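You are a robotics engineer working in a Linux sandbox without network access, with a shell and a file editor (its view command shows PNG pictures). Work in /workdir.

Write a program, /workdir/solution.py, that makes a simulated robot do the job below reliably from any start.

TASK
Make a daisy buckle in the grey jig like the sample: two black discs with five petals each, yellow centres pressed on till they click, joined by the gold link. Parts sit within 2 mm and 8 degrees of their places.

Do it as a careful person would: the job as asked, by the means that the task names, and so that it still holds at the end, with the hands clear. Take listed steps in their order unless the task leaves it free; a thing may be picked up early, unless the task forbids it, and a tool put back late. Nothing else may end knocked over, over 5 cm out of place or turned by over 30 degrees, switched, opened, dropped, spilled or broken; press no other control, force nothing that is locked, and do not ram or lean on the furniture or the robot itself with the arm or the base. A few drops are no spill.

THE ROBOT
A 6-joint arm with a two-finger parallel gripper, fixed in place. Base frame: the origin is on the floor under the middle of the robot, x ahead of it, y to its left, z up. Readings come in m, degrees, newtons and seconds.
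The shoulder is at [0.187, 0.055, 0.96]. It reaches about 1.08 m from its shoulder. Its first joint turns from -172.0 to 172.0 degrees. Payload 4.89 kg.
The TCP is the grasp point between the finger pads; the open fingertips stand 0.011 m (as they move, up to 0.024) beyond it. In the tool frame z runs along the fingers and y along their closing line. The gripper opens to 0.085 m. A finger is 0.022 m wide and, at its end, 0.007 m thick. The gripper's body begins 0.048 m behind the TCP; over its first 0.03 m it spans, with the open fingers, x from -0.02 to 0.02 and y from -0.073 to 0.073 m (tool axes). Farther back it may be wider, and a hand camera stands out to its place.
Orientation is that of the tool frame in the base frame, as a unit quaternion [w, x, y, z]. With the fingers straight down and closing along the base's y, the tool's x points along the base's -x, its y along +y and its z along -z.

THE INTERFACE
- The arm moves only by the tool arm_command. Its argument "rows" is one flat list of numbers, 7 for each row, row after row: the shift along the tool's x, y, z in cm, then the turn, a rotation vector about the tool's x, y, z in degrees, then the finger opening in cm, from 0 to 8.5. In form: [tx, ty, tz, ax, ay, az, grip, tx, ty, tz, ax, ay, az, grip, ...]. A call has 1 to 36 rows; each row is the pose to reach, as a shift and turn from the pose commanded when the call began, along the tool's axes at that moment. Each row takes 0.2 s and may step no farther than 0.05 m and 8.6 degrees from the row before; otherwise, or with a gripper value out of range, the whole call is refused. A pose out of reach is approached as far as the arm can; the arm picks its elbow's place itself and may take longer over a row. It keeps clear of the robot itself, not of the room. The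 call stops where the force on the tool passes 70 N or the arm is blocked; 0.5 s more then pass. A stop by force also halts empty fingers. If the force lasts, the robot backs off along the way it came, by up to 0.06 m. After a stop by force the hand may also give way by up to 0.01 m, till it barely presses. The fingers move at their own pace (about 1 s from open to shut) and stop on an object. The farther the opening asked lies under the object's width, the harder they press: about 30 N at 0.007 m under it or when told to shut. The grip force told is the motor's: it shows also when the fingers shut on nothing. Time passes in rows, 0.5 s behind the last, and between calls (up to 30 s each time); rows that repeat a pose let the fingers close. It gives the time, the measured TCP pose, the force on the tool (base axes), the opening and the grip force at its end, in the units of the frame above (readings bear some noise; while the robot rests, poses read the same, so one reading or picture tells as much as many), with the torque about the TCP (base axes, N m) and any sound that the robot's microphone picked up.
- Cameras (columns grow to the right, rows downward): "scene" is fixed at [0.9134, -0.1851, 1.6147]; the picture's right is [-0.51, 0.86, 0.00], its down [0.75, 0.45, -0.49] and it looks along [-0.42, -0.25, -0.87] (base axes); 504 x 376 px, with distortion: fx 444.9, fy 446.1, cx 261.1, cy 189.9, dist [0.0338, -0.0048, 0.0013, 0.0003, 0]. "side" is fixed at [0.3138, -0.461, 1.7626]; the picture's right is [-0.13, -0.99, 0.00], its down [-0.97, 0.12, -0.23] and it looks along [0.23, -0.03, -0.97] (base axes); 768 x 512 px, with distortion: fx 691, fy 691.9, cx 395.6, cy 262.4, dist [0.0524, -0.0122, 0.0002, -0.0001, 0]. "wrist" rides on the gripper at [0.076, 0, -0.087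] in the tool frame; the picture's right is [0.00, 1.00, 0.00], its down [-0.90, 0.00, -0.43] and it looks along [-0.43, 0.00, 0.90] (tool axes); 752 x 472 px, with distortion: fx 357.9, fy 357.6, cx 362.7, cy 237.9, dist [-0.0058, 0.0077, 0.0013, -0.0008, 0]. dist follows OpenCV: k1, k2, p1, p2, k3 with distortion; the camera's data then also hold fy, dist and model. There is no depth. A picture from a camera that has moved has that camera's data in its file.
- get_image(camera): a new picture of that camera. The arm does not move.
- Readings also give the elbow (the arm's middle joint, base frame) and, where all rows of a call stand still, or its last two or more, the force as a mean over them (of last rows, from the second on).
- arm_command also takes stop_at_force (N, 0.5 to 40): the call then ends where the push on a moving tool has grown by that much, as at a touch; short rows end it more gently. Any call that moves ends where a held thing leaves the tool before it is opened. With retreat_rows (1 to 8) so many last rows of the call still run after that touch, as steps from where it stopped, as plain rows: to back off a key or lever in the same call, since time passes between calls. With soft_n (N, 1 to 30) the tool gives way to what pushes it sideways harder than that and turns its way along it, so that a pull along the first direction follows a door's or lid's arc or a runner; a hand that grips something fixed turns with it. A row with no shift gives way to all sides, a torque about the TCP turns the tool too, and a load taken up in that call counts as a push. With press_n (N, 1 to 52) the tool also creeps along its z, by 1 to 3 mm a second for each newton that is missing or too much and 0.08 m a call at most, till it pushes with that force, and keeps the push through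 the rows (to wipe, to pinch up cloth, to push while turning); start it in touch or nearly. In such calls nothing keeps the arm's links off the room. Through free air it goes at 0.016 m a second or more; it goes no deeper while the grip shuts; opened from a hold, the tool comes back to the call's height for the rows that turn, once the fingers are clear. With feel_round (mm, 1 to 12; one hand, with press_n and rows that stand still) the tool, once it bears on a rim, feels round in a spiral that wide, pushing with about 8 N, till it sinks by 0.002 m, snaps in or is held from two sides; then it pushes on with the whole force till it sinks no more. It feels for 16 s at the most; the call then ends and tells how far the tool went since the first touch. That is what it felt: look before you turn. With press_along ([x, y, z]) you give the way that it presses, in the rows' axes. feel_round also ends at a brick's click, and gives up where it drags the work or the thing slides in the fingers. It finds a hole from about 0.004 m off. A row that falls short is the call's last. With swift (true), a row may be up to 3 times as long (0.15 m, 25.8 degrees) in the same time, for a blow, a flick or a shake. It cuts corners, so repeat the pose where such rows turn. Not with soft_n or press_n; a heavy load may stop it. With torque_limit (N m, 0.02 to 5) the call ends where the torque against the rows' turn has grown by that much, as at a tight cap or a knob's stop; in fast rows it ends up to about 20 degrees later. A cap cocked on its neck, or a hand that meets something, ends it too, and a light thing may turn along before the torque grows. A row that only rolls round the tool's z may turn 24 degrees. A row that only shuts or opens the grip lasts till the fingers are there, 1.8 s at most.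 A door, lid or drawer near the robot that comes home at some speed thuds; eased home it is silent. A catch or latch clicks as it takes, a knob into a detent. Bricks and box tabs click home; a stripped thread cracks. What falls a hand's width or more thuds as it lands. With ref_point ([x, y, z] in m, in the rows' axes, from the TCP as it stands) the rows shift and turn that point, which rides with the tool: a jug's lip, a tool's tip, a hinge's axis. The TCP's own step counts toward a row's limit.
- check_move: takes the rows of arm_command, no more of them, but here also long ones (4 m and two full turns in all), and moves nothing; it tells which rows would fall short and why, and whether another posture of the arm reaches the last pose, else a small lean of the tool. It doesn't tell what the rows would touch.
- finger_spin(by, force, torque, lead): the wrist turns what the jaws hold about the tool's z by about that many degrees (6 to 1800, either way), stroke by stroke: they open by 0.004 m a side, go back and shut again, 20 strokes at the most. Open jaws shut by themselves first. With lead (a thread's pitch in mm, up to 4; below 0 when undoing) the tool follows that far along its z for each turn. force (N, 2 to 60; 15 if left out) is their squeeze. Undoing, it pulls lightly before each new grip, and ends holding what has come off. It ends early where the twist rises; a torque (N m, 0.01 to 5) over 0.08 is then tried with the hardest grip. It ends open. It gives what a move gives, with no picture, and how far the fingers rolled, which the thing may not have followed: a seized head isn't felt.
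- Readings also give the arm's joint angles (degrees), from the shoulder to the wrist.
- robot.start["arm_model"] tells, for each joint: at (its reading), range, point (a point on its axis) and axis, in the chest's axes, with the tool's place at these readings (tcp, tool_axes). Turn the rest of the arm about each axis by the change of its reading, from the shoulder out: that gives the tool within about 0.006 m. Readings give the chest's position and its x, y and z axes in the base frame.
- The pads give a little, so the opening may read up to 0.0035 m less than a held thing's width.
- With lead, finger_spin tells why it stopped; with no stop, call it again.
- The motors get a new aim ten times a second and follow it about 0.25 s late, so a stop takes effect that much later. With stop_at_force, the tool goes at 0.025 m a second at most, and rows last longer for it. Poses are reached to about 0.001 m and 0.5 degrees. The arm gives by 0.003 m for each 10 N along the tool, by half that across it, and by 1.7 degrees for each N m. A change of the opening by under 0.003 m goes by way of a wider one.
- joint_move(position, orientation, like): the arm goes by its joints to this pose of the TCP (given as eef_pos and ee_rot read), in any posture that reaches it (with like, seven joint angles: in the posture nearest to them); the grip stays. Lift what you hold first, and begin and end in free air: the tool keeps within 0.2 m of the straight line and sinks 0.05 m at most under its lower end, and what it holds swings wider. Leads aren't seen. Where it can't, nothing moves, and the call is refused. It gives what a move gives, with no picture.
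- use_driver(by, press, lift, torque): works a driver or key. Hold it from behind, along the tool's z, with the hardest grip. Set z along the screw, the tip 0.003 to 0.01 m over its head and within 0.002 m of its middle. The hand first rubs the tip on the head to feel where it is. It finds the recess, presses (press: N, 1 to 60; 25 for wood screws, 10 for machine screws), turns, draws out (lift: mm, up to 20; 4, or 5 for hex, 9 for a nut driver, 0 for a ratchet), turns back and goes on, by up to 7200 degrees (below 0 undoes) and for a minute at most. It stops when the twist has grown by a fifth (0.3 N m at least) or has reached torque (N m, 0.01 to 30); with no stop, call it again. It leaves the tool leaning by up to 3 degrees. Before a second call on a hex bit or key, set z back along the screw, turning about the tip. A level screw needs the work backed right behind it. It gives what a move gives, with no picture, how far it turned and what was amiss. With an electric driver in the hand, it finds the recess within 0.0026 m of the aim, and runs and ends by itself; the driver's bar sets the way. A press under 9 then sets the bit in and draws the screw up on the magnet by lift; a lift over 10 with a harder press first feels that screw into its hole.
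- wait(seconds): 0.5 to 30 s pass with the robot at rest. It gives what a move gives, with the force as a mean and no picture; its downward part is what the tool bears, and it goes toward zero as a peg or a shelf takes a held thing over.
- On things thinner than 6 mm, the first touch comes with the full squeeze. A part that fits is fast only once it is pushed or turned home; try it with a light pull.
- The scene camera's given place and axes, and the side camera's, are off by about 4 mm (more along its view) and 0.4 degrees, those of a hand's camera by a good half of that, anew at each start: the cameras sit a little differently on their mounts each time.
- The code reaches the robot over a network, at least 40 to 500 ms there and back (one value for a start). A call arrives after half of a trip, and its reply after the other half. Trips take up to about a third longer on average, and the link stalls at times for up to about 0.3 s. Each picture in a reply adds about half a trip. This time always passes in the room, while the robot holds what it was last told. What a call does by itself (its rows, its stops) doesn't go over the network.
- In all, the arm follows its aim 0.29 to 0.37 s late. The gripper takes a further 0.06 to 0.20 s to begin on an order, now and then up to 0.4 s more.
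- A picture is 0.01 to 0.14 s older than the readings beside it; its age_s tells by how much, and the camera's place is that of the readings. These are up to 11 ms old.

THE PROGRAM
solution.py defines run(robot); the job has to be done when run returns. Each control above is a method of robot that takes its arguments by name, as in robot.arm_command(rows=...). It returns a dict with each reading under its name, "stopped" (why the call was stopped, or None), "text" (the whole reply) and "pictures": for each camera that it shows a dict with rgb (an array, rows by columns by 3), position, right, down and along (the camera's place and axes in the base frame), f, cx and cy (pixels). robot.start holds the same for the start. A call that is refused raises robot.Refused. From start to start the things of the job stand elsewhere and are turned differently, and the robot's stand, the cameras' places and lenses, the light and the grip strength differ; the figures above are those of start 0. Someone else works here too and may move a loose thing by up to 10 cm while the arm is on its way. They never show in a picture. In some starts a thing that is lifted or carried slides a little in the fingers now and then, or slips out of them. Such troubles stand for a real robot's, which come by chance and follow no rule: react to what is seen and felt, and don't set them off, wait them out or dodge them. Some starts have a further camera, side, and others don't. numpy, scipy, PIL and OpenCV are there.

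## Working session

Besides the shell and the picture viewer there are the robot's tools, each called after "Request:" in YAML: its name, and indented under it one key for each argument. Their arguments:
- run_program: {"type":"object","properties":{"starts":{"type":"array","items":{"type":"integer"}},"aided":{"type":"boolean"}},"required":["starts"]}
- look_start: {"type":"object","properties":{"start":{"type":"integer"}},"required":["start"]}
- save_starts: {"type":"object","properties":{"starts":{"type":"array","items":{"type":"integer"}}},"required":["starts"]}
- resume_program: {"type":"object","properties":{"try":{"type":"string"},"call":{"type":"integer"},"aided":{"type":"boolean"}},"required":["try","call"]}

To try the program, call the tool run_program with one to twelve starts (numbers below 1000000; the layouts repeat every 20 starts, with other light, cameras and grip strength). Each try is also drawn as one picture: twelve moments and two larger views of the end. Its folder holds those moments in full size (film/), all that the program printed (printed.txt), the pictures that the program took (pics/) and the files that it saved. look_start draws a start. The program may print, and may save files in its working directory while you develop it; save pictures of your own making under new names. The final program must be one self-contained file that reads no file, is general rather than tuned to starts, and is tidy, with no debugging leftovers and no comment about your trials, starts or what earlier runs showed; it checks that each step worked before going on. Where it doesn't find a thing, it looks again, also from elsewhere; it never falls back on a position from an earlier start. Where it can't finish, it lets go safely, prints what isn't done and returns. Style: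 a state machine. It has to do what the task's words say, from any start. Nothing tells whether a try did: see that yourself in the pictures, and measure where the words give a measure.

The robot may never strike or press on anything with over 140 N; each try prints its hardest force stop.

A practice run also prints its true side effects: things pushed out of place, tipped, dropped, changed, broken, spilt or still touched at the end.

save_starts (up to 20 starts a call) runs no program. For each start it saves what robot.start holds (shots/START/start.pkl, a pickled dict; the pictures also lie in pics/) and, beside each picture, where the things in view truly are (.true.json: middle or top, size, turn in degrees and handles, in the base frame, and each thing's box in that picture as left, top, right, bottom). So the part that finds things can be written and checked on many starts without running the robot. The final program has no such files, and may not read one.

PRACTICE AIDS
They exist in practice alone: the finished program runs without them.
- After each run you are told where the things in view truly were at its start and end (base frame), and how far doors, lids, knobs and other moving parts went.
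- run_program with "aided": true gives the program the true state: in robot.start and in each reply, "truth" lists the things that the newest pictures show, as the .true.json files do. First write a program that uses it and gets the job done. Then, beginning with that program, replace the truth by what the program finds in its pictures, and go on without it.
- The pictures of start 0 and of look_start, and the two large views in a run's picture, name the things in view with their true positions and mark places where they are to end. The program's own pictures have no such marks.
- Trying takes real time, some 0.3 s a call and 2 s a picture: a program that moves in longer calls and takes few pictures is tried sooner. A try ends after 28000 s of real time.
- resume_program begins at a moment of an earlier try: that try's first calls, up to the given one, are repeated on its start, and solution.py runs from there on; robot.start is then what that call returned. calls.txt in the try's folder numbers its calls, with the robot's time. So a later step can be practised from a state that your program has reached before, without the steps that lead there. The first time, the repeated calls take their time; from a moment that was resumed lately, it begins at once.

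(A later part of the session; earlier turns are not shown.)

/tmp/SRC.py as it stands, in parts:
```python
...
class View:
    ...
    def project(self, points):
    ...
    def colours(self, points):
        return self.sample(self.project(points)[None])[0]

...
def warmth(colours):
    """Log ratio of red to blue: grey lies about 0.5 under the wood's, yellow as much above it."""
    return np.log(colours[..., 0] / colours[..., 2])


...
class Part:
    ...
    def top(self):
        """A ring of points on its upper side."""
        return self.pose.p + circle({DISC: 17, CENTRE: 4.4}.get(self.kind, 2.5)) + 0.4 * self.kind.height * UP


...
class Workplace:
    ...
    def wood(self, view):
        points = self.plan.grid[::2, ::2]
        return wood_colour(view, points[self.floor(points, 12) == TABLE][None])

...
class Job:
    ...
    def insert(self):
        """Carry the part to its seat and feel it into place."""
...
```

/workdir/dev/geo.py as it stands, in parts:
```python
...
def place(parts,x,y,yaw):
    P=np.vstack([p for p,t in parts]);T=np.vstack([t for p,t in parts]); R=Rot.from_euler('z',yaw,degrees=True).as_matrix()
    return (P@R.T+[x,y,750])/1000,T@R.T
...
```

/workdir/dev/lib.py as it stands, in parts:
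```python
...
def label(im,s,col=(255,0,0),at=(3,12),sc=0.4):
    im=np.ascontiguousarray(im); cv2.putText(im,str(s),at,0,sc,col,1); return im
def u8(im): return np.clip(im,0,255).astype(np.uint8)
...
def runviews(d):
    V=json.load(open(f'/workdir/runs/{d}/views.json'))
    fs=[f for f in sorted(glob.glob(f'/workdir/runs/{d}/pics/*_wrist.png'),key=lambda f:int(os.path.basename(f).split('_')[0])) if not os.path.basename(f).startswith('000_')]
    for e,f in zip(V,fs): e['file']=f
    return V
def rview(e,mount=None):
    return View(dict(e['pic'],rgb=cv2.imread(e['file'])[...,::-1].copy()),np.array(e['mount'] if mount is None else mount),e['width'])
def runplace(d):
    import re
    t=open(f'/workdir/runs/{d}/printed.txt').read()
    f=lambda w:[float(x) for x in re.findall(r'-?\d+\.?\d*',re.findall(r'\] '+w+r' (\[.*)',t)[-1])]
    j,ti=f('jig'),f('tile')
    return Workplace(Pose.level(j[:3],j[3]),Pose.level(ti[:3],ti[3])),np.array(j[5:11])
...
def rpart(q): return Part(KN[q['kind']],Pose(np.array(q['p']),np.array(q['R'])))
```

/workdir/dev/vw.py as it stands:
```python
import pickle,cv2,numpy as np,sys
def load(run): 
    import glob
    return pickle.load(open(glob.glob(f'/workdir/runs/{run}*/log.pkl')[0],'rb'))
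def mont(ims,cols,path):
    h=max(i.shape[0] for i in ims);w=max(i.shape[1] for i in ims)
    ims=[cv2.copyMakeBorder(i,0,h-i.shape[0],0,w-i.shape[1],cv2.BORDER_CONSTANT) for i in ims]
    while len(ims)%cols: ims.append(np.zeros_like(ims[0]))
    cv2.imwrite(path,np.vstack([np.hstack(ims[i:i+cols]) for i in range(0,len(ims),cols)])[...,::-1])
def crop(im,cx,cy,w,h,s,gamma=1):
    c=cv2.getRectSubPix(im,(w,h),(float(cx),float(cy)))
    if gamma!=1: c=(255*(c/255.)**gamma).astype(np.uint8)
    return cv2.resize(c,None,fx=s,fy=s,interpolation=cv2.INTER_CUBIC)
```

Request:
run_program:
  starts: [160,161,164,167,170,172,177,162]

```text
start 160: the program ran to its end; ended at 1601 s after 1087 calls; force stops 0; side effects: none; picture: runs/021_start160/film.png
truly, at the start (base frame, m): black buckle disc middle [0.539, -0.584, 0.757], turned -16.0 degrees; white petal middle [0.517, -0.172, 0.761], turned 140.0 degrees; white petal middle [0.498, -0.246, 0.761], turned 128.0 degrees; white petal middle [0.505, -0.294, 0.761], turned 32.0 degrees; white petal middle [0.48, -0.4, 0.755], turned -38.0 degrees; white petal middle [0.549, -0.144, 0.761], turned 14.0 degrees; black buckle disc middle [0.636, -0.62, 0.757], turned -90.0 degrees; white petal middle [0.555, -0.192, 0.761], turned 10.0 degrees; white petal middle [0.585, -0.268, 0.761], turned 90.0 degrees; white petal middle [0.554, -0.378, 0.755], turned 41.0 degrees; white petal middle [0.695, -0.182, 0.755], turned 151.0 degrees; white petal middle [0.694, -0.229, 0.755], turned 90.0 degrees; gold link middle [0.477, -0.482, 0.754], turned 128.0 degrees; yellow daisy centre middle [0.707, -0.264, 0.756], turned 98.0 degrees; yellow daisy centre middle [0.628, -0.348, 0.756], turned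 -2.0 degrees; petal tile middle [0.559, -0.216, 0.753], turned -81.0 degrees
truly, at the end (base frame, m): black buckle disc middle [0.635, -0.498, 0.765], turned 90.0 degrees; white petal middle [0.618, -0.508, 0.769], turned -162.0 degrees; white petal middle [0.625, -0.43, 0.769], turned -127.0 degrees; white petal middle [0.635, -0.399, 0.769], turned 90.0 degrees; white petal middle [0.645, -0.489, 0.769], turned 54.0 degrees; white petal middle [0.645, -0.43, 0.769], turned -55.0 degrees; black buckle disc middle [0.635, -0.422, 0.765], turned -89.0 degrees; white petal middle [0.635, -0.52, 0.769], turned -90.0 degrees; white petal middle [0.651, -0.509, 0.769], turned -18.0 degrees; white petal middle [0.651, -0.411, 0.769], turned 19.0 degrees; white petal middle [0.619, -0.411, 0.769], turned 162.0 degrees; white petal middle [0.625, -0.49, 0.769], turned 127.0 degrees; gold link middle [0.737, -0.433, 0.754], turned -166.0 degrees; yellow daisy centre middle [0.635, -0.416, 0.773], turned 110.0 degrees; yellow daisy centre middle [0.635, -0.503, 0.773], turned -177.0 degrees; bead jar lid middle [0.75, -0.352, 0.816], turned 82.0 degrees
truly, parts that move: dial turns from 0 (shut) to 355 (open) degrees: 0 at the start, 0 to 0 on the way, 0 at the end
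6/0.2/1 c:0.87/0.1/0
[252] stray petal upright 0.52 [10.93  8.04 16.  ] yaw -120 mark -1.0
[253] inspect True link upright 0.82 [22.16  1.98 15.5 ] yaw 64 mark 1.0
[253] plan down lean 0 cost 5.31 w 25.80 30.80 yaw -25.82 to [ 525.99 -407.28  779.6 ] -145.82
[254] pre seen 1.00 d 0.40 shows True link upright 0.88 [21.85  2.23 15.5 ] yaw 64 mark 1.0
[254] grip 26.20 want 25.80 err [ 0.18 -0.37  1.  ] [ 0.2 -0.4  3.5]
[254] STATE set_down
Setback: a move was stopped: the held thing left the tool; the commanded pose is now the measured one
[254] STATE recover
[254] STATE survey
[261] loose [('c', 0.58, 95, 25)]
  seats d:0.83/0.5/0 p:0.97/0.3/1 p:0.95/0.5/1 p:0.97/0.1/0 p:0.98/0.2/1 p:0.94/0.6/1 c:0.92/0.1/0 d:0.86/0.5/0 p:0.97/0.6/1 p:0.94/0.6/0 p:0.96/0.9/1 p:0.94/0.2/1 p:0.95/0.7/1 c:0.84/0.1/0
[263] travel at 95
[264] inspect False centre side 0.66 [95.92 25.5   6.38] yaw -166 mark 0.0
[264] STATE finish
[264] STATE report
Not done: 1 x link



































































































































































































































































































































































































































































































































































































































































































































































































































































































































































































































































































































































































































































































































































































































































































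

























































END setbacks 10 transfers 33 pictures 264

start 161: the program ran to its end; ended at 1933 s after 1181 calls; force stops 0; side effects: none; picture: runs/021_start161/film.png
truly, at the start (base frame, m): black buckle disc middle [0.521, -0.636, 0.757], turned -180.0 degrees; white petal middle [0.594, -0.089, 0.755], turned -107.0 degrees; white petal middle [0.47, -0.172, 0.755], turned -157.0 degrees; white petal middle [0.473, -0.27, 0.755], turned 84.0 degrees; white petal middle [0.478, -0.436, 0.755], turned 15.0 degrees; white petal middle [0.638, -0.106, 0.755], turned 146.0 degrees; black buckle disc middle [0.619, -0.62, 0.757], turned -78.0 degrees; white petal middle [0.599, -0.226, 0.761], turned 8.0 degrees; white petal middle [0.604, -0.274, 0.761], turned 19.0 degrees; white petal middle [0.608, -0.322, 0.761], turned 16.0 degrees; white petal middle [0.665, -0.176, 0.761], turned -151.0 degrees; white petal middle [0.651, -0.222, 0.761], turned 9.0 degrees; gold link middle [0.525, -0.515, 0.754], turned 96.0 degrees; yellow daisy centre middle [0.701, -0.257, 0.756], turned -168.0 degrees; yellow daisy centre middle [0.707, -0.471, 0.756], turned 19.0 degrees; petal tile middle [0.602, -0.25, 0.753], turned -83.0 degrees
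truly, at the end (base frame, m): black buckle disc middle [0.636, -0.497, 0.765], turned 90.0 degrees; white petal middle [0.652, -0.508, 0.769], turned -17.0 degrees; white petal middle [0.645, -0.43, 0.769], turned -54.0 degrees; white petal middle [0.635, -0.399, 0.769], turned 89.0 degrees; white petal middle [0.645, -0.489, 0.769], turned 56.0 degrees; white petal middle [0.651, -0.411, 0.769], turned 18.0 degrees; black buckle disc middle [0.635, -0.422, 0.765], turned -90.0 degrees; white petal middle [0.619, -0.508, 0.769], turned -160.0 degrees; white petal middle [0.636, -0.52, 0.769], turned -89.0 degrees; white petal middle [0.625, -0.43, 0.769], turned -125.0 degrees; white petal middle [0.619, -0.411, 0.769], turned 162.0 degrees; white petal middle [0.626, -0.49, 0.769], turned 126.0 degrees; gold link middle [0.635, -0.459, 0.767], turned -85.0 degrees; yellow daisy centre middle [0.635, -0.416, 0.773], turned 70.0 degrees; yellow daisy centre middle [0.636, -0.503, 0.773], turned 15.0 degrees; rinse glass middle [0.788, -0.54, 0.796], turned 90.0 degrees
truly, parts that move: dial turns from 0 (shut) to 355 (open) degrees: 0 at the start, 0 to 0 on the way, 0 at the end
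96/0.5/1 p:0.96/0.8/1 p:0.96/0.6/2 p:0.96/0.7/2 p:0.98/0.6/2 c:0.74/0.2/0 d:0.90/0.7/0 p:0.96/0.2/2 p:0.95/0.3/1 p:0.97/0.4/2 p:0.96/0.5/0 p:0.96/0.1/2 c:0.95/0.1/0
[271] inspect True link upright 0.73 [-119.32   40.23    4.5 ] yaw 69 mark 1.0
[271] plan seat lean 0 cost 0.38 w 12.80 22.80 yaw 69.24 to [ 635.16 -459.75  788.7 ] 94.28
[272] pre seen 1.00 d 0.38 shows True link upright 0.88 [-119.41   40.6     4.5 ] yaw 68 mark 1.0
[272] grip 12.80 want 12.80 err [-0.31  0.32  0.  ] [ 0.6 -0.4  0.4]
[273] hand seen 0.61 d [-0.73 -0.04  0.  ] yaw -0.3 w 12.8 link upright 0.80 [ 0.07  0.97 31.3 ] yaw 94 mark 1.0
[273] feel link [0 0] from [ 0.19 -0.05 10.1 ] to [-0.11 -0.03  0.6 ] None
  seats l:0.90/0.5/0 d:0.79/0.8/2 p:0.95/0.5/0 p:0.95/0.8/2 p:0.96/0.6/1 p:0.94/0.7/3 p:0.90/0.7/2 c:0.83/0.1/0 d:0.80/0.5/1 p:0.97/0.5/3 p:0.95/0.4/2 p:0.97/0.7/2 p:0.97/0.5/1 p:0.96/0.3/3 c:0.93/0.1/0
[276] STATE finish
[276] STATE report
The buckle is assembled.



































































































































































































































































































































































































































































































































































































































































































































































































































































































































































































































































































































































































































































































































































































































































































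

























































END setbacks 12 transfers 37 pictures 276

start 164: the program ran to its end; ended at 1627 s after 937 calls; force stops 0; side effects: none; picture: runs/021_start164/film.png
truly, at the start (base frame, m): black buckle disc middle [0.606, -0.522, 0.757], turned 159.0 degrees; white petal middle [0.651, -0.059, 0.755], turned -36.0 degrees; white petal middle [0.574, -0.145, 0.755], turned 47.0 degrees; white petal middle [0.651, -0.207, 0.761], turned -104.0 degrees; white petal middle [0.651, -0.287, 0.761], turned 48.0 degrees; white petal middle [0.694, -0.107, 0.761], turned 120.0 degrees; black buckle disc middle [0.717, -0.558, 0.757], turned -64.0 degrees; white petal middle [0.673, -0.164, 0.761], turned -77.0 degrees; white petal middle [0.689, -0.214, 0.761], turned 13.0 degrees; white petal middle [0.706, -0.269, 0.761], turned -56.0 degrees; white petal middle [0.755, -0.003, 0.755], turned 156.0 degrees; white petal middle [0.741, -0.166, 0.761], turned 4.0 degrees; gold link middle [0.657, -0.407, 0.754], turned -80.0 degrees; yellow daisy centre middle [0.797, -0.14, 0.756], turned 90.0 degrees; yellow daisy centre middle [0.798, -0.234, 0.756], turned 118.0 degrees; petal tile middle [0.69, -0.19, 0.753], turned -88.0 degrees
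truly, at the end (base frame, m): black buckle disc middle [0.735, -0.448, 0.765], turned 91.0 degrees; white petal middle [0.752, -0.458, 0.769], turned -17.0 degrees; white petal middle [0.745, -0.38, 0.769], turned -54.0 degrees; white petal middle [0.719, -0.362, 0.769], turned 162.0 degrees; white petal middle [0.735, -0.35, 0.769], turned 90.0 degrees; white petal middle [0.745, -0.44, 0.769], turned 55.0 degrees; black buckle disc middle [0.735, -0.372, 0.765], turned -90.0 degrees; white petal middle [0.725, -0.38, 0.769], turned -126.0 degrees; white petal middle [0.719, -0.459, 0.769], turned -161.0 degrees; white petal middle [0.735, -0.47, 0.769], turned -89.0 degrees; white petal middle [0.752, -0.361, 0.769], turned 18.0 degrees; white petal middle [0.725, -0.44, 0.769], turned 127.0 degrees; gold link middle [0.734, -0.41, 0.767], turned 90.0 degrees; yellow daisy centre middle [0.735, -0.367, 0.773], turned 104.0 degrees; yellow daisy centre middle [0.735, -0.453, 0.773], turned -43.0 degrees; dial middle [0.855, -0.595, 0.798], turned to 0.0 degrees (shut 0.0, open 355.0)
truly, parts that move: dial turns from 0 (shut) to 355 (open) degrees: 0 at the start, 0 to 0 on the way, 0 at the end
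p:0.98/0.3/1 p:0.96/0.8/0 p:0.97/0.5/2 p:0.95/0.1/0 p:0.97/0.3/1 c:0.89/0.1/0 d:0.97/0.2/1 p:0.96/0.5/1 p:0.97/0.1/0 p:0.97/0.5/0 p:0.97/0.2/0 p:0.94/0.2/1 c:0.81/0.1/0
[189] inspect True link upright 0.77 [-135.6    55.89    4.5 ] yaw 150 mark 1.0
[189] plan seat lean 0 cost 0.07 w 12.80 22.80 yaw 150.07 to [ 734.41 -409.89  788.7 ] 90.08
[190] pre seen 1.00 d 0.40 shows True link upright 0.79 [-136.     55.86    4.5 ] yaw 150 mark -0.6
[190] grip 13.40 want 12.80 err [ 1.05 -0.54  0.1 ] [ 0.2 -0.2 -0.2]
[191] hand seen 0.60 d [-0.46  0.32  0.  ] yaw 0.9 w 12.7 link upright 0.76 [-0.8   0.66 31.1 ] yaw 91 mark 1.0
[191] feel link [0 0] from [0.18 0.23 9.5 ] to [0.18 0.03 0.4 ] None
  seats l:0.87/0.3/1 d:0.83/0.5/1 p:0.97/0.5/1 p:0.95/0.8/1 p:0.96/0.6/2 p:0.98/0.1/1 p:0.94/0.3/2 c:0.88/0.1/0 d:0.91/0.0/2 p:0.96/0.5/0 p:0.98/0.3/1 p:0.96/0.5/1 p:0.97/0.3/0 p:0.93/0.4/1 c:0.79/0.2/0
[194] STATE finish
[194] STATE report
The buckle is assembled.


































































































































































































































































































































































































































































































































































































































































































































































































































































































































































































































































































































































































































































































































































































































































































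


























































END setbacks 7 transfers 33 pictures 194

start 167: the program ran to its end; ended at 2149 s after 1131 calls; force stops 0; side effects: none; picture: runs/021_start167/film.png
truly, at the start (base frame, m): black buckle disc middle [0.611, -0.7, 0.757], turned 45.0 degrees; white petal middle [0.582, -0.223, 0.755], turned 25.0 degrees; white petal middle [0.646, -0.278, 0.761], turned -3.0 degrees; white petal middle [0.582, -0.348, 0.755], turned -166.0 degrees; white petal middle [0.59, -0.528, 0.755], turned -22.0 degrees; white petal middle [0.715, -0.237, 0.761], turned -45.0 degrees; black buckle disc middle [0.723, -0.721, 0.757], turned -71.0 degrees; white petal middle [0.698, -0.274, 0.761], turned 7.0 degrees; white petal middle [0.713, -0.312, 0.761], turned 116.0 degrees; white petal middle [0.643, -0.459, 0.755], turned -72.0 degrees; white petal middle [0.746, -0.222, 0.761], turned 3.0 degrees; white petal middle [0.749, -0.27, 0.761], turned 8.0 degrees; gold link middle [0.573, -0.565, 0.754], turned -165.0 degrees; yellow daisy centre middle [0.785, -0.338, 0.762], turned 178.0 degrees; yellow daisy centre middle [0.786, -0.385, 0.762], turned -72.0 degrees; petal tile middle [0.7, -0.298, 0.753], turned -84.0 degrees
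truly, at the end (base frame, m): black buckle disc middle [0.735, -0.523, 0.765], turned -88.0 degrees; white petal middle [0.719, -0.513, 0.769], turned 164.0 degrees; white petal middle [0.725, -0.531, 0.769], turned -124.0 degrees; white petal middle [0.725, -0.589, 0.769], turned 123.0 degrees; white petal middle [0.751, -0.608, 0.769], turned -19.0 degrees; white petal middle [0.734, -0.5, 0.769], turned 91.0 degrees; black buckle disc middle [0.736, -0.597, 0.765], turned 90.0 degrees; white petal middle [0.601, -0.469, 0.759], turned -39.0 degrees; white petal middle [0.746, -0.589, 0.769], turned 52.0 degrees; white petal middle [0.745, -0.53, 0.769], turned -52.0 degrees; white petal middle [0.75, -0.511, 0.769], turned 20.0 degrees; white petal middle [0.719, -0.608, 0.769], turned -164.0 degrees; gold link middle [0.573, -0.565, 0.754], turned -165.0 degrees; yellow daisy centre middle [0.785, -0.338, 0.762], turned 178.0 degrees; yellow daisy centre middle [0.786, -0.385, 0.762], turned -72.0 degrees; bead jar lid middle [0.85, -0.452, 0.816], turned 82.0 degrees
truly, parts that move: dial turns from 0 (shut) to 355 (open) degrees: 0 at the start, 0 to 0 on the way, 0 at the end
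l side 0.53 [-139.24   90.17    5.04] yaw 111 mark 0.0
[271] plan down lean 0 cost 0.06 w 9.90 19.90 yaw 110.86 to [ 599.29 -471.67  775.5 ] -129.14
[272] pre seen 1.00 d 1.70 shows True petal side 0.60 [-139.97   91.7     5.04] yaw 109 mark 0.0
[272] grip 9.80 want 9.90 err [ 0.63 -0.51 -0.6 ] [-0.7 -0.6  0.6]
[272] STATE set_down
[272] down 1 [0.19 0.3  0.2 ] 9.80
[273] inspect True petal flipped 0.40 [-135.72   88.08    4.9 ] yaw 61 mark 0.0
Setback: the hand cannot come to where it has to look
[273] STATE recover
[273] STATE survey
[280] loose [('c', 0.83, 52, 223), ('c', 0.82, 52, 175), ('c', 0.58, -156, -5), ('p', 0.51, -138, 93)]
  seats d:0.86/0.7/2 p:0.97/0.8/0 p:0.97/0.2/1 p:0.96/0.7/0 p:0.96/0.5/0 p:0.98/0.6/1 d:0.90/0.5/1 p:0.97/0.2/1 p:0.96/0.4/0 p:0.98/0.5/2 p:0.97/0.1/1
[283] inspect True petal flipped 0.39 [-134.68   93.91    4.9 ] yaw -76 mark 0.0
[283] STATE finish
[283] STATE report
Not done: 1 x petal, 2 x centre, 1 x link



































































































































































































































































































































































































































































































































































































































































































































































































































































































































































































































































































































































































































































































































































































































































































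

























































END setbacks 13 transfers 39 pictures 283

start 170: the program crashed; ended at 1523 s after 1092 calls; force stops 0; side effects: none; picture: runs/021_start170/film.png
truly, at the start (base frame, m): black buckle disc middle [0.528, -0.607, 0.757], turned 13.0 degrees; white petal middle [0.549, -0.187, 0.761], turned -134.0 degrees; white petal middle [0.479, -0.207, 0.755], turned -133.0 degrees; white petal middle [0.499, -0.248, 0.755], turned 33.0 degrees; white petal middle [0.509, -0.453, 0.755], turned 71.0 degrees; white petal middle [0.589, -0.168, 0.761], turned 7.0 degrees; black buckle disc middle [0.636, -0.615, 0.757], turned -74.0 degrees; white petal middle [0.589, -0.216, 0.761], turned 2.0 degrees; white petal middle [0.583, -0.269, 0.761], turned 123.0 degrees; white petal middle [0.574, -0.318, 0.761], turned -84.0 degrees; white petal middle [0.662, -0.144, 0.761], turned 171.0 degrees; white petal middle [0.628, -0.205, 0.761], turned 105.0 degrees; gold link middle [0.455, -0.552, 0.754], turned 157.0 degrees; yellow daisy centre middle [0.642, -0.264, 0.762], turned 90.0 degrees; yellow daisy centre middle [0.545, -0.463, 0.756], turned 112.0 degrees; petal tile middle [0.59, -0.24, 0.753], turned -88.0 degrees
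truly, at the end (base frame, m): black buckle disc middle [0.635, -0.497, 0.765], turned 90.0 degrees; white petal middle [0.555, -0.19, 0.761], turned -132.0 degrees; white petal middle [0.618, -0.412, 0.769], turned 161.0 degrees; white petal middle [0.509, -0.277, 0.755], turned 38.0 degrees; white petal middle [0.645, -0.489, 0.769], turned 55.0 degrees; white petal middle [0.635, -0.519, 0.769], turned -90.0 degrees; black buckle disc middle [0.635, -0.422, 0.765], turned -89.0 degrees; white petal middle [0.651, -0.507, 0.769], turned -18.0 degrees; white petal middle [0.651, -0.411, 0.769], turned 22.0 degrees; white petal middle [0.584, -0.32, 0.761], turned -82.0 degrees; white petal middle [0.634, -0.4, 0.769], turned 89.0 degrees; white petal middle [0.645, -0.43, 0.769], turned -54.0 degrees; gold link middle [0.455, -0.552, 0.754], turned 157.0 degrees; yellow daisy centre middle [0.651, -0.264, 0.762], turned 92.0 degrees; yellow daisy centre middle [0.545, -0.463, 0.756], turned 112.0 degrees; dial middle [0.755, -0.645, 0.798], turned to 0.0 degrees (shut 0.0, open 355.0)
truly, parts that move: dial turns from 0 (shut) to 355 (open) degrees: 0 at the start, 0 to 0 on the way, 0 at the end









































































































































































































































































































































































































































































































































































































































































































































































































































































































































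END setbacks 22 transfers 35 pictures 301
Traceback (most recent call last):
  File "solution.py", line 1603, in run
    Job(robot).run()
    ~~~~~~~~~~~~~~^^
  File "solution.py", line 1189, in run
    state = state()
  File "solution.py", line 1348, in survey
    views = self.overview(self.place.jig.p, self.surveys)
  File "solution.py", line 1294, in overview
    views = [self.look(middle + (line, y, 0), (yaw, 0.7 * yaw), (20, 10, 0, -10, -20), 300) for y in stations]
             ~~~~~~~~~^^^^^^^^^^^^^^^^^^^^^^^^^^^^^^^^^^^^^^^^^^^^^^^^^^^^^^^^^^^^^^^^^^^^^
  File "solution.py", line 1273, in look
    return self.view_from(
           ~~~~~~~~~~~~~~^
  File "solution.py", line 1268, in view_from
    return self.view()
           ~~~~~~~~~^^
  File "solution.py", line 1260, in view
    debug_view(self, picture)  # DBG
    ~~~~~~~~~~^^^^^^^^^^^^^^^
  File "solution.py", line 1628, in debug_view
    raise RuntimeError("dev abort")
RuntimeError: dev abort

start 172: the program ran to its end; ended at 1511 s after 1102 calls; force stops 1, the hardest at 70 N; side effects: none; picture: runs/021_start172/film.png
truly, at the start (base frame, m): black buckle disc middle [0.638, -0.54, 0.757], turned -141.0 degrees; white petal middle [0.618, -0.117, 0.761], turned 81.0 degrees; white petal middle [0.565, -0.22, 0.755], turned -172.0 degrees; white petal middle [0.613, -0.214, 0.761], turned 20.0 degrees; white petal middle [0.632, -0.337, 0.755], turned 107.0 degrees; white petal middle [0.756, -0.079, 0.755], turned -99.0 degrees; black buckle disc middle [0.734, -0.574, 0.757], turned -80.0 degrees; white petal middle [0.658, -0.177, 0.761], turned 5.0 degrees; white petal middle [0.658, -0.22, 0.761], turned 87.0 degrees; white petal middle [0.66, -0.385, 0.755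], turned -169.0 degrees; white petal middle [0.749, -0.03, 0.755], turned -144.0 degrees; white petal middle [0.772, -0.165, 0.761], turned -28.0 degrees; gold link middle [0.607, -0.451, 0.754], turned -57.0 degrees; yellow daisy centre middle [0.738, -0.209, 0.762], turned -167.0 degrees; yellow daisy centre middle [0.787, -0.214, 0.756], turned -70.0 degrees
truly, at the end (base frame, m): black buckle disc middle [0.735, -0.448, 0.765], turned 90.0 degrees; white petal middle [0.725, -0.44, 0.769], turned 126.0 degrees; white petal middle [0.745, -0.38, 0.769], turned -52.0 degrees; white petal middle [0.735, -0.349, 0.769], turned 92.0 degrees; white petal middle [0.751, -0.361, 0.769], turned 19.0 degrees; white petal middle [0.719, -0.362, 0.769], turned 164.0 degrees; black buckle disc middle [0.735, -0.372, 0.765], turned -89.0 degrees; white petal middle [0.718, -0.458, 0.769], turned -163.0 degrees; white petal middle [0.725, -0.38, 0.769], turned -125.0 degrees; white petal middle [0.745, -0.44, 0.769], turned 53.0 degrees; white petal middle [0.751, -0.459, 0.769], turned -18.0 degrees; white petal middle [0.735, -0.471, 0.769], turned -90.0 degrees; gold link middle [0.736, -0.41, 0.767], turned 86.0 degrees; yellow daisy centre middle [0.735, -0.453, 0.773], turned -166.0 degrees; yellow daisy centre middle [0.735, -0.367, 0.773], turned -152.0 degrees; dial middle [0.855, -0.595, 0.798], turned to 0.0 degrees (shut 0.0, open 355.0)
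truly, parts that move: dial turns from 0 (shut) to 355 (open) degrees: 0 at the start, 0 to 0 on the way, 0 at the end
.6/1 p:0.97/0.3/1 p:0.94/0.4/1 p:0.96/0.4/0 p:0.96/0.4/1 c:0.82/0.1/0 d:0.85/0.4/1 p:0.96/0.6/1 p:0.97/0.6/2 p:0.97/0.7/1 p:0.97/0.2/1 p:0.96/0.8/3 c:0.81/0.2/0
[205] inspect True link upright 0.79 [-142.8    41.49    4.5 ] yaw -104 mark 1.0
[205] plan seat lean 0 cost 0.85 w 12.80 22.80 yaw -103.90 to [ 735.24 -409.95  788.7 ] -94.41
[206] pre seen 1.00 d 0.40 shows True link upright 0.85 [-142.41   41.58    4.5 ] yaw -104 mark 1.0
[206] grip 13.20 want 12.80 err [-0.02  0.37 -0.2 ] [ 0.4 -0.3 -0.2]
[207] hand seen 0.61 d [ 0.08  0.4  -0.  ] yaw -0.3 w 12.7 link upright 0.82 [ 0.1   0.03 31.5 ] yaw -95 mark 1.0
[207] feel link [0 0] from [-0.53 -0.34 10.2 ] to [-0.23 -0.22  0.4 ] 1
  seats l:0.89/1.2/0 d:0.84/0.2/2 p:0.95/0.6/1 p:0.97/0.6/2 p:0.95/0.2/0 p:0.97/0.7/0 p:0.94/0.6/1 c:0.81/0.1/0 d:0.83/0.3/0 p:0.97/0.5/0 p:0.97/0.5/1 p:0.98/0.6/1 p:0.95/0.1/0 p:0.97/0.6/3 c:0.80/0.2/0
[210] STATE finish
[210] STATE report
The buckle is assembled.










































































































































































































































































































































































































































































































































































































































































































































































































































































































































































































































































































































































































































































































































































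


















































































































































































END setbacks 8 transfers 34 pictures 210

start 177: the program ran to its end; ended at 1568 s after 1034 calls; force stops 0; side effects: none; picture: runs/021_start177/film.png
truly, at the start (base frame, m): black buckle disc middle [0.563, -0.498, 0.757], turned -66.0 degrees; white petal middle [0.675, 0.059, 0.755], turned -107.0 degrees; white petal middle [0.601, -0.107, 0.761], turned -139.0 degrees; white petal middle [0.523, -0.183, 0.755], turned -144.0 degrees; white petal middle [0.578, -0.228, 0.761], turned 161.0 degrees; white petal middle [0.532, -0.051, 0.755], turned 27.0 degrees; black buckle disc middle [0.683, -0.501, 0.757], turned 18.0 degrees; white petal middle [0.646, -0.129, 0.761], turned 3.0 degrees; white petal middle [0.647, -0.177, 0.761], turned 14.0 degrees; white petal middle [0.656, -0.217, 0.761], turned 98.0 degrees; white petal middle [0.657, -0.003, 0.755], turned 85.0 degrees; white petal middle [0.743, -0.122, 0.755], turned -163.0 degrees; gold link middle [0.568, -0.303, 0.754], turned 176.0 degrees; yellow daisy centre middle [0.719, -0.191, 0.762], turned 100.0 degrees; yellow daisy centre middle [0.692, -0.242, 0.762], turned 51.0 degrees
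truly, at the end (base frame, m): black buckle disc middle [0.685, -0.323, 0.765], turned -88.0 degrees; white petal middle [0.668, -0.313, 0.769], turned 164.0 degrees; white petal middle [0.675, -0.39, 0.769], turned 128.0 degrees; white petal middle [0.7, -0.311, 0.769], turned 20.0 degrees; white petal middle [0.684, -0.301, 0.769], turned 92.0 degrees; white petal middle [0.675, -0.331, 0.769], turned -123.0 degrees; black buckle disc middle [0.685, -0.398, 0.765], turned 91.0 degrees; white petal middle [0.695, -0.39, 0.769], turned 56.0 degrees; white petal middle [0.686, -0.42, 0.769], turned -89.0 degrees; white petal middle [0.669, -0.409, 0.769], turned -164.0 degrees; white petal middle [0.701, -0.408, 0.769], turned -17.0 degrees; white petal middle [0.695, -0.33, 0.769], turned -52.0 degrees; gold link middle [0.685, -0.361, 0.767], turned -97.0 degrees; yellow daisy centre middle [0.685, -0.404, 0.773], turned 92.0 degrees; yellow daisy centre middle [0.685, -0.317, 0.773], turned 130.0 degrees; rinse glass middle [0.838, -0.44, 0.796], turned 90.0 degrees
truly, parts that move: dial turns from 0 (shut) to 355 (open) degrees: 0 at the start, 0 to 0 on the way, 0 at the end
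0 d:0.79/0.2/2 p:0.94/0.2/0 p:0.96/0.4/4 p:0.96/0.2/0 p:0.97/0.1/0 p:0.96/0.1/0 c:0.92/0.1/0
[183] inspect True link upright 0.72 [-68.51  -8.75   4.5 ] yaw 38 mark 1.0
[183] plan seat lean 0 cost 0.10 w 12.80 22.80 yaw -142.37 to [ 685.41 -360.26  788.7 ] 82.81
[184] pre seen 1.00 d 0.56 shows True link upright 0.77 [-69.07  -8.83   4.5 ] yaw 38 mark 1.0
[184] grip 12.90 want 12.80 err [-0.87  0.    0.2 ] [-0.1 -0.9 -0.7]
[185] hand seen 0.62 d [-0.64 -0.08  0.  ] yaw 0.4 w 12.9 link upright 0.75 [ 0.06  0.61 31.4 ] yaw -97 mark 1.0
[185] feel link [0 0] from [-0.47 -1.    9.9 ] to [-0.41 -0.69  6.7 ] 1
[185] feel link [0.8 0. ] from [ 0.53 -0.17  9.7 ] to [ 0.52 -0.07  0.1 ] None
  seats l:0.90/0.7/0 d:0.77/0.4/3 p:0.96/0.3/1 p:0.97/0.4/0 p:0.91/0.6/1 p:0.93/0.1/1 p:0.93/0.2/0 c:0.91/0.1/0 d:0.79/0.5/1 p:0.93/0.4/1 p:0.95/0.2/4 p:0.96/0.3/1 p:0.95/0.4/1 p:0.95/0.2/1 c:0.92/0.0/0
[188] STATE finish
[188] STATE report
The buckle is assembled.



































































































































































































































































































































































































































































































































































































































































































































































































































































































































































































































































































































































































































































































































































































































































































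

























































END setbacks 13 transfers 31 pictures 188

start 162: the program ran to its end; ended at 1493 s after 1078 calls; force stops 0; side effects: none; picture: runs/021_start162/film.png
truly, at the start (base frame, m): black buckle disc middle [0.452, -0.666, 0.757], turned 22.0 degrees; white petal middle [0.458, -0.187, 0.758], turned -59.0 degrees; white petal middle [0.425, -0.302, 0.755], turned 131.0 degrees; white petal middle [0.425, -0.416, 0.755], turned 127.0 degrees; white petal middle [0.464, -0.396, 0.759], turned -73.0 degrees; white petal middle [0.519, -0.151, 0.755], turned 77.0 degrees; black buckle disc middle [0.565, -0.661, 0.757], turned -74.0 degrees; white petal middle [0.539, -0.266, 0.761], turned 2.0 degrees; white petal middle [0.539, -0.314, 0.761], turned 13.0 degrees; white petal middle [0.531, -0.375, 0.761], turned -172.0 degrees; white petal middle [0.658, -0.193, 0.755], turned 98.0 degrees; white petal middle [0.591, -0.266, 0.761], turned 4.0 degrees; gold link middle [0.467, -0.449, 0.754], turned 122.0 degrees; yellow daisy centre middle [0.64, -0.292, 0.756], turned -38.0 degrees; yellow daisy centre middle [0.624, -0.365, 0.762], turned 82.0 degrees; petal tile middle [0.54, -0.29, 0.753], turned -88.0 degrees
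truly, at the end (base frame, m): black buckle disc middle [0.585, -0.548, 0.765], turned 89.0 degrees; white petal middle [0.596, -0.48, 0.769], turned -53.0 degrees; white petal middle [0.569, -0.461, 0.769], turned 163.0 degrees; white petal middle [0.601, -0.559, 0.769], turned -18.0 degrees; white petal middle [0.584, -0.45, 0.769], turned 92.0 degrees; white petal middle [0.601, -0.461, 0.769], turned 19.0 degrees; black buckle disc middle [0.585, -0.472, 0.765], turned -89.0 degrees; white petal middle [0.575, -0.54, 0.769], turned 125.0 degrees; white petal middle [0.585, -0.57, 0.769], turned -90.0 degrees; white petal middle [0.569, -0.558, 0.769], turned -164.0 degrees; white petal middle [0.595, -0.54, 0.769], turned 54.0 degrees; white petal middle [0.575, -0.481, 0.769], turned -125.0 degrees; gold link middle [0.585, -0.51, 0.767], turned -89.0 degrees; yellow daisy centre middle [0.585, -0.553, 0.773], turned -16.0 degrees; yellow daisy centre middle [0.585, -0.467, 0.773], turned 84.0 degrees; dial middle [0.705, -0.695, 0.798], turned to 0.0 degrees (shut 0.0, open 355.0)
truly, parts that move: dial turns from 0 (shut) to 355 (open) degrees: 0 at the start, 0 to 0 on the way, 0 at the end
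 0.76 [-68.91   0.9    6.4 ] yaw 90 mark 0.6
[195] grip 25.80 want 25.80 err [ 0.09 -0.29 -0.07] [0.3 0.5 0.8]
[195] STATE roll
[195] down None [-0.17  0.16 -0.53] 25.80
[196] inspect True link upright 0.74 [-69.26  -0.3    4.5 ] yaw 90 mark 1.0
[196] plan seat lean 0 cost 0.03 w 12.80 22.80 yaw 90.09 to [ 585.69 -510.21  788.7 ] -89.62
[197] pre seen 1.00 d 0.62 shows True link upright 0.91 [-69.28   0.32   4.5 ] yaw 90 mark 1.0
[197] grip 12.90 want 12.80 err [ 0.33 -0.77  0.5 ] [ 0.5  0.8 -0.2]
[198] hand seen 0.61 d [-1.17 -0.   -0.  ] yaw -0.2 w 12.9 link upright 0.82 [ 0.47 -1.4  31.6 ] yaw -89 mark 0.7
[198] feel link [0 0] from [-0.3  -0.37  9.6 ] to [-0.23 -0.8   0.6 ] None
  seats l:0.92/0.7/0 d:0.85/0.3/0 p:0.97/0.6/1 p:0.96/0.3/1 p:0.94/0.2/0 p:0.93/0.5/2 p:0.93/0.6/0 c:0.81/0.2/0 d:0.88/0.6/1 p:0.97/0.6/2 p:0.97/0.0/1 p:0.97/0.6/1 p:0.95/0.7/0 p:0.94/0.5/0 c:0.83/0.2/0
[201] STATE finish
[201] STATE report
The buckle is assembled.


































































































































































































































































































































































































































































































































































































































































































































































































































































































































































































































































































































































































































































































































































































































































































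


























































END setbacks 7 transfers 33 pictures 201
```

```bash
cd /workdir && sed -i '/"\\n" \* 1500/d' dev/hook.py && python3 dev/brief.py 021_start170 | cut -c1-230 && python3 dev/brief.py 021_start167 | tail -16 | cut -c1-200; grep -n -B6 -A3 "70 N\|passed\|stopped" runs/021_start172/printed.txt | cut -c1-170 | head -40
```

```text
== 021_start170 36
18: d upri 0.93 (-112,-149)y13 | seat l0 c0 w58 pre 0.80/0.64 g57.1 [DROP disc [  0.23 -43.24  40.3 ]] !! the disc is not between the fingers SURVEY [stray d 0.64 -4,-43]
29: d upri 0.92 (-4,-43)y96 | down l0 c0 w58 pre 0.59/0.53 g57.8
33: d upri 0.95 (-87,-136)y66 | seat l0 c0 w58 pre 0.18/0.79 !! the disc has gone from its place SURVEY SURVEY
57: p upri 0.95 (-126,7)y70 | seat l0 c0 w12 pre 0.68/0.43 g11.7 hand 0.1,-0.3,8 s0.95 feel !! the petal has slid in the fingers
64: p upri 0.94 (-136,212)y33 | seat l0 c5 w12 pre 0.64/0.09 g0.0 !! the fingers did not get hold of the petal SURVEY
83: p upri 0.93 (-136,211)y35 | seat l0 c5 w12 pre 0.60/0.68 g0.1 !! the fingers did not get hold of the petal SURVEY
98: p upri 0.94 (-135,205)y39 | seat l0 c5 w12 pre 0.63/0.79 g0.1 !! the fingers did not get hold of the petal SURVEY
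109: p upri 0.94 (-136,205)y39 | seat l0 c6 w12 pre 0.73/0.08 g0.0 !! the fingers did not get hold of the petal SURVEY
120: p upri 0.95 (-4,255)y105 | seat l0 c1 w12 pre 0.73/0.17 g12.1 [DROP petal [ 3.22 51.33 48.19]] !! the petal is not between the fingers SURVEY [stray p 0.61 -34,20]
131: p side 0.84 (-33,19)y66 | down l0 c1 w10 pre 0.87/0.76 g9.7
135: p upri 0.95 (-133,202)y40 | seat l0 c6 w12 pre 0.55/0.51 g0.1 !! the fingers did not get hold of the petal SURVEY
146: p side 0.89 (-136,56)y-173 >0.88 y-173 m+1+0 | roll l0 c3 w18 pre 0.72/0.31 g18.9
154: p upri 0.95 (-156,253)y-133 | seat l0 c0 w12 pre 0.64/1.33 g12.0 [DROP petal [ -3.26 -45.83  45.89]] !! the petal is not between the fingers SURVEY [stray p 0.86 -8,-60]
165: p upri 0.96 (-8,-60)y-106 | down l0 c0 w12 pre 0.90/1.14 g12.1
169: p upri 0.93 (-133,202)y40 | seat l0 c5 w12 pre 0.57/0.13 g0.0 !! the fingers did not get hold of the petal SURVEY
180: p upri 0.94 (-133,202)y40 | seat l0 c5 w12 pre 0.58/0.20 g0.1 !! the fingers did not get hold of the petal SURVEY
191: p upri 0.94 (-131,198)y41 | seat l0 c9 w12 pre 0.66/0.28 g0.0 !! the fingers did not get hold of the petal SURVEY
206: p upri 0.94 (-130,195)y41 | seat l0 c5 w12 pre 0.57/0.43 g0.0 !! the fingers did not get hold of the petal SURVEY
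221: p upri 0.94 (-129,194)y41 | seat l0 c5 w12 pre 0.61/0.47 g0.0 !! the fingers did not get hold of the petal SURVEY
232: p upri 0.93 (-129,194)y43 | seat l0 c7 w12 pre 0.58/0.43 g0.1 !! the fingers did not get hold of the petal SURVEY
243: p upri 0.93 (-128,192)y40 | seat l0 c6 w12 pre 0.56/0.22 g0.0 !! the fingers did not get hold of the petal SURVEY
254: p upri 0.95 (-127,190)y40 | seat l0 c8 w12 pre 0.65/0.43 g0.1 !! the fingers did not get hold of the petal SURVEY
265: p upri 0.94 (-126,189)y40 | seat l0 c0 w12 pre 0.65/0.74 g0.0 !! the fingers did not get hold of the petal SURVEY
276: p upri 0.95 (-126,189)y40 | seat l-7 c1 w12 pre 0.62/0.67 g0.0 !! the fingers did not get hold of the petal SURVEY
287: p upri 0.95 (-128,190)y42 | seat l0 c7 w12 pre 0.56/0.35 g0.1 !! the fingers did not get hold of the petal SURVEY
298: p upri 0.93 (-126,183)y37 | seat l0 c1 w12 pre 0.38/1.67 g0.0 !! the fingers did not get hold of the petal SURVEY [END setbacks 22 transfers 35 pictures 301] [Traceback (most recent call last):]
181: p side 0.50 (-134,85)y-71 NOSHOW SURVEY
190: p side 0.52 (-135,88)y-71 | down l0 c0 w10 pre 0.50/0.84 g9.9
192: p side 0.56 (-136,88)y-10 >0.56 y-10 m+0+1 | roll l0 c1 w18 pre 0.34/0.73 g13.4 !! the fingers did not get hold of the petal SURVEY
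204: p side 0.53 (-139,89)y173 | down l0 c0 w10 pre 0.68/0.82 g9.8
206: p side 0.56 (-130,84)y142 >0.55 y-37 m+1+0 | roll l0 c2 w18 pre 0.35/0.85 g13.6 !! the fingers did not get hold of the petal SURVEY
219: p side 0.57 (-128,82)y140 | down l0 c1 w10 pre 0.63/0.67 g10.1
221: p side 0.55 (-135,95)y82 >0.54 y83 m+1+0 | roll l0 c4 w18 pre 0.38/1.10 g13.7 !! the fingers did not get hold of the petal SURVEY
234: p side 0.48 (-135,91)y86 | down l0 c1 w10 pre 0.61/0.37 g9.9
236: p side 0.55 (-135,95)y83 >0.55 y83 m+0+1 | roll l0 c3 w18 pre 0.30/0.11 g13.7 !! the fingers did not get hold of the petal SURVEY
248: p side 0.49 (-135,90)y86 | down l0 c0 w10 pre 0.52/0.82 g10.0
250: p side 0.44 (-130,86)y115 SURVEY
259: p flip 0.50 (-131,86)y110 | down l0 c0 w12 pre 0.46/0.96 g12.0
261: p side 0.44 (-137,84)y113 SURVEY
271: p side 0.53 (-139,90)y111 | down l0 c0 w10 pre 0.60/1.70 g9.8
273: p flip 0.40 (-136,88)y61 !! the hand cannot come to where it has to look SURVEY
283: p flip 0.39 (-135,94)y-76 [Not done: 1 x petal, 2 x centre, 1 x link] [END setbacks 13 transfers 39 pictures 283]
143-  seats d:0.86/0.1/0 p:0.97/0.2/1 p:0.96/0.5/1 p:0.98/0.4/1 d:0.83/0.5/1 p:0.97/0.4/1 p:0.96/0.4/3 p:0.97/0.3/1 p:0.97/0.5/1
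144-[86] stray petal upright 0.58 [-13.41  -6.52  16.  ] yaw 20 mark -1.0
145-[87] inspect True petal side 0.77 [-13.36  -7.81  16.04] yaw -165 mark 0.0
146-[87] plan down lean -24 cost 27.31 w 16.03 26.03 yaw 45.40 to [ 613.3  -373.38  782.5 ] 75.40
147-[88] pre seen 1.00 d 0.61 shows True petal side 0.50 [-13.04  -7.3   16.04] yaw -160 mark 0.0
148-[88] grip 8.20 want 16.03 err [ 0.42 -1.28  1.9 ] [-0.3 -0.2  3.4]
149:Setback: a move was stopped: the force on the tool passed its limit at 70 N (the readings are from after the stop); the commanded pose is now the measured one
150-[88] STATE recover
151-[88] STATE survey
152-[95] loose [('c', 0.83, 3, 202), ('p', 0.82, -53, 378), ('c', 0.81, 53, 197), ('p', 0.74, -10, -2), ('p', 0.65, -77, 191), ('p', 0.62, 131, -181), ('l', 0.55, -128, -
```

```bash
cd /workdir && python3 dev/brief.py 021_start160 | tail -12 | cut -c1-200;  for s in 161 164 172 177 162; do python3 dev/brief.py 021_start$s | grep -v "DROP" | grep '!!\|NOSHOW\|==\|stray' | sed 's/ SURVEY/ S/g; s/the fingers did not get hold of the/MISS/' | cut -c1-170; done
```

```text
168: l upri 0.75 (-158,-22)y-52
169: c side 0.80 (-105,56)y-75 >0.80 y-75 m+0+0+1+0 | roll l0 c3 w13 pre 0.81/0.56 g12.4
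180: l upri 0.74 (-158,-22)y128 | seat l0 c0 w13 pre 0.85/0.57 g13.2 [DROP link [ 2.74  2.79 45.8 ]] !! the link is not between the fingers SURVEY [stray p 0.61 21,-10]
191: p side 0.64 (22,-11)y67 NOSHOW SURVEY
201: l upri 0.83 (23,-7)y66 NOSHOW
202: p upri 0.41 (22,-11)y-136 NOSHOW SURVEY
212: l upri 0.85 (23,-7)y-114 | down l0 c22 w29 pre 0.85/0.43 g28.8 !! a move was stopped: the held thing left the tool; SURVEY
223: p side 0.45 (25,1)y154 NOSHOW SURVEY
233: p flip 0.49 (15,13)y-131 NOSHOW SURVEY
243: p upri 0.42 (23,6)y40 NOSHOW SURVEY [stray p 0.52 11,8]
253: l upri 0.82 (22,2)y64 | down l0 c5 w26 pre 0.88/0.40 g26.2 !! a move was stopped: the held thing left the tool; SURVEY
264: c side 0.66 (96,26)y-166 NOSHOW [Not done: 1 x link] [END setbacks 10 transfers 33 pictures 264]
== 021_start161 38
114: p upri 0.97 (-104,45)y-40 | seat l-7 c2 w12 pre 0.83/0.98 g11.9 !! a move was stopped: the held thing left the tool; S [stray p 0.80 -12,-30]
129: p side 0.86 (-124,43)y-39 >0.85 y-39 m+0+1 | roll l0 c4 w18 pre 0.70/0.25 g16.3 !! the petal is not between the fingers S
165: c side 0.79 (-23,99)y-150 >0.79 y-150 m+0+0+0+0 | down l0 c2 w13 pre 0.78/0.17 g0.1 !! MISS centre S
180: c side 0.80 (-32,94)y-152 >0.79 y-152 m+0+0+1+0 | down l0 c3 w15 pre 0.76/0.53 g0.0 !! MISS centre S
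195: c side 0.87 (-24,95)y-166 >0.87 y-166 m+0+0+0+0 | down l0 c2 w13 pre 0.66/0.42 g0.8 !! MISS centre S
256: l upri 0.70 (-103,40)y-128 | seat l-7 c1 w13 pre 0.80/0.09 g13.0 !! a move was stopped: the held thing left the tool; S [stray l 0.60 -20,-1]
== 021_start164 36
29: p side 0.51 (33,79)y-180 NOSHOW
73: p side 0.29 (-7,-136)y-90 NOSHOW
93: p upri 0.93 (-65,10)y70 | down l0 c5 w18 pre 0.68/0.52 !! the hand came down on something S
== 021_start172 36
76: p side 0.78 (-16,-6)y-169 | down l-24 c21 w18 pre 0.51/0.65 g0.0 !! MISS petal S [stray p 0.58 -13,-7]
87: p side 0.77 (-13,-8)y-165 | down l-24 c27 w16 pre 0.50/0.61 g8.2 !! a move was stopped: the force on the tool passed  S [stray p 0.68 -13,-0]
116: p side 0.55 (143,-199)y-142 NOSHOW
117: p side 0.80 (-134,57)y-139 >0.80 y-139 m+1+0 | roll l0 c1 w18 pre 0.49/0.54 g14.3 !! MISS petal S
== 021_start177 32
37: p upri 0.97 (-28,357)y86 | seat l0 c0 w12 pre 0.69/0.37 g12.1 hand -0.4,0.2,0 s0.94 feel 1.4 1.5 2.4 1.6 1.5 2.2 2.6 2.0 2.4 2.7 2.7 2.5 2.4 !! the petal does not go 
41: p upri 0.95 (-10,419)y-107 | seat l0 c1 w12 pre 0.82/0.73 g12.1 hand -0.1,-0.5,-2 s0.41 feel !! the petal has slid in the fingers
48: p upri 0.95 (58,238)y-164 | seat l7 c3 w12 pre 0.80/0.46 g11.8 hand -0.8,0.1,1 s0.84 feel 1.9 2.6 2.6 2.5 1.8 2.4 2.1 2.5 2.1 2.0 2.3 2.5 2.2 !! the petal does not go
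75: p upri 0.95 (-154,309)y27 | seat l0 c0 w12 pre 0.70/0.27 g12.1 hand 0.1,-0.7,-5 s0.41 feel !! the petal has slid in the fingers
93: p upri 0.96 (-29,143)y98 | seat l0 c1 w12 pre 0.76/0.41 g11.8 hand -0.8,0.5,-4 s0.41 feel !! the petal has slid in the fingers
123: p side 0.83 (-119,-24)y-40 >0.83 y-40 m+0+1 | roll l0 c1 w18 pre 0.76/0.37 g16.0 !! MISS petal S
144: p upri 0.95 (-84,253)y-139 | seat l0 c0 w12 pre 0.66/0.54 g12.0 hand 2.6,-1.0,19 s0.87 feel !! the petal has slid in the fingers
== 021_start162 37
79: p upri 0.96 (-140,-30)y71 | seat l0 c0 w12 pre 0.68/0.71 g12.1 hand -1.0,0.2,1 s0.93 feel 1.8 1.8 2.7 2.5 1.8 2.8 2.0 2.1 2.6 2.6 2.7 2.7 2.5 !! the petal does not go
159: c side 0.24 (-134,-20)y177 NOSHOW
```

```bash
cd /workdir && cat > dev/t_show.py <<'EOF'
import sys; sys.path.insert(0,'/workdir/dev')
from lib import *
# t_show.py  RUN:n:x:y:size ...   crops round a point (relative to the jig)
ims=[]
for a in sys.argv[1:]:
    d,n,x,y,size=a.split(':'); d=glob.glob(f'/workdir/runs/{d[:3]}_start{d[3:]}')[0].split('/')[-1]
    V=runviews(d); place,m=runplace(d); v=rview(V[int(n)-1]); size=int(size)
    im=crop(u8(v.rgb),*np.round(v.project(place.jig.p+(float(x),float(y),10))),size,size,1,0.7)
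    ims.append(label(cv2.resize(im,(260,260),interpolation=cv2.INTER_CUBIC),f'{d[-3:]} {n} {V[int(n)-1]["state"]}'))
ims+=[0*ims[0]]*(-len(ims)%5 if len(ims)>5 else 0)
cv2.imwrite('v/a.png',np.vstack([np.hstack(ims[i:i+5]) for i in range(0,len(ims),5)])[...,::-1])
EOF
python3 dev/t_show.py 021172:88:-15:-5:160 021172:87:-15:-5:160 021172:8:-15:0:160 021160:264:100:25:110 021167:221:-135:95:60
```

```text
(no output)
```

View /workdir/v/a.png

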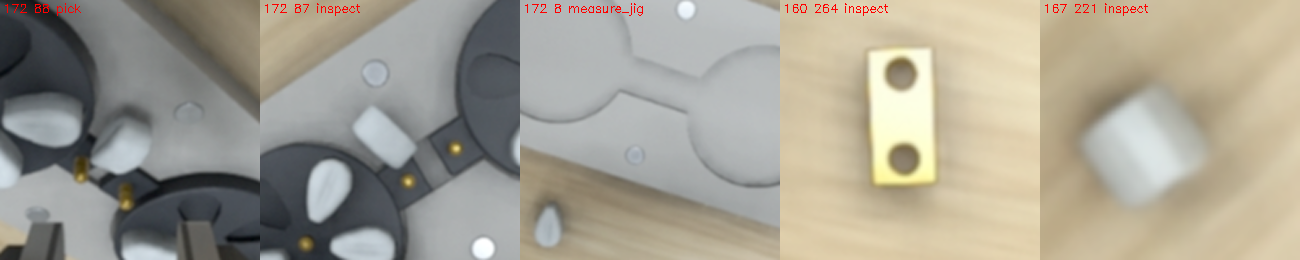

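```bash
cd /workdir && cat > dev/t_glare.py <<'EOF'
import sys; sys.path.insert(0,'/workdir/dev')
from lib import *
P=[];L=[]
for d in sorted(glob.glob('/workdir/runs/019*')+glob.glob('/workdir/runs/02[01]*')):
    d=d.split('/')[-1]; V=runviews(d); place,m=runplace(d); pp=[]
    for n,e in enumerate(V):
        for q in e.get('parts',[]):
            if not q['what'].startswith('inspect'): continue
            if q['kind']=='link' or (d[-3:],n+1)==('160',264):
                v=rview(e); p=rpart(q); c=np.median(v.colours(p.top()),0)-6
                L.append((round(float(warmth((c+6)/place.wood(v))),2),d[-3:],n+1,c.astype(int).tolist(),(place.wood(v)-6).astype(int).tolist()))
            elif q['kind']=='petal' and 'True' in q['what'] and len(pp)<6:
                v=rview(e); c=np.percentile(v.colours(rpart(q).top()),90,axis=0)-6; pp.append(np.r_[c,c[1]/place.wood(v)[1],place.wood(v)-6])
    P.append((d[-3:],np.round(np.max(pp,0),2).tolist() if pp else 0))
for l in sorted(L)[:9]: print(*l)
for p in sorted([p for p in P if p[1]],key=lambda p:-p[1][1])[:6]: print(*p)
EOF
python3 dev/t_glare.py
```

```text
-0.08 160 264 [253, 254, 187] [209, 187, 142]
0.22 160 201 [249, 244, 137] [194, 175, 134]
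0.36 160 253 [254, 253, 122] [217, 195, 150]
0.48 160 212 [248, 225, 103] [194, 175, 134]
0.51 164 185 [214, 185, 82] [150, 130, 98]
0.56 161 254 [231, 206, 93] [158, 143, 115]
0.79 156 138 [186, 150, 54] [159, 139, 108]
0.8 129 79 [213, 166, 55] [172, 147, 104]
0.8 156 124 [182, 146, 52] [157, 138, 107]
160 [234.5, 245.6300048828125, 244.4600067138672, 1.2999999523162842, 216.8300018310547, 193.33999633789062, 147.10000610351562]
162 [241.30999755859375, 241.47000122070312, 227.61000061035156, 1.340000033378601, 212.13999938964844, 181.64999389648438, 131.0399932861328]
167 [226.1300048828125, 239.16000366210938, 239.55999755859375, 1.3200000524520874, 214.64999389648438, 192.25, 147.72999572753906]
133 [231.57000732421875, 233.72000122070312, 232.14999389648438, 1.3899999856948853, 205.38999938964844, 176.07000732421875, 131.3800048828125]
148 [213.30999755859375, 227.0, 237.02999877929688, 1.4199999570846558, 187.8000030517578, 170.07000732421875, 132.5399932861328]
122 [218.3800048828125, 225.0500030517578, 216.52999877929688, 1.350000023841858, 190.19000244140625, 166.72000122070312, 119.9000015258789]
```

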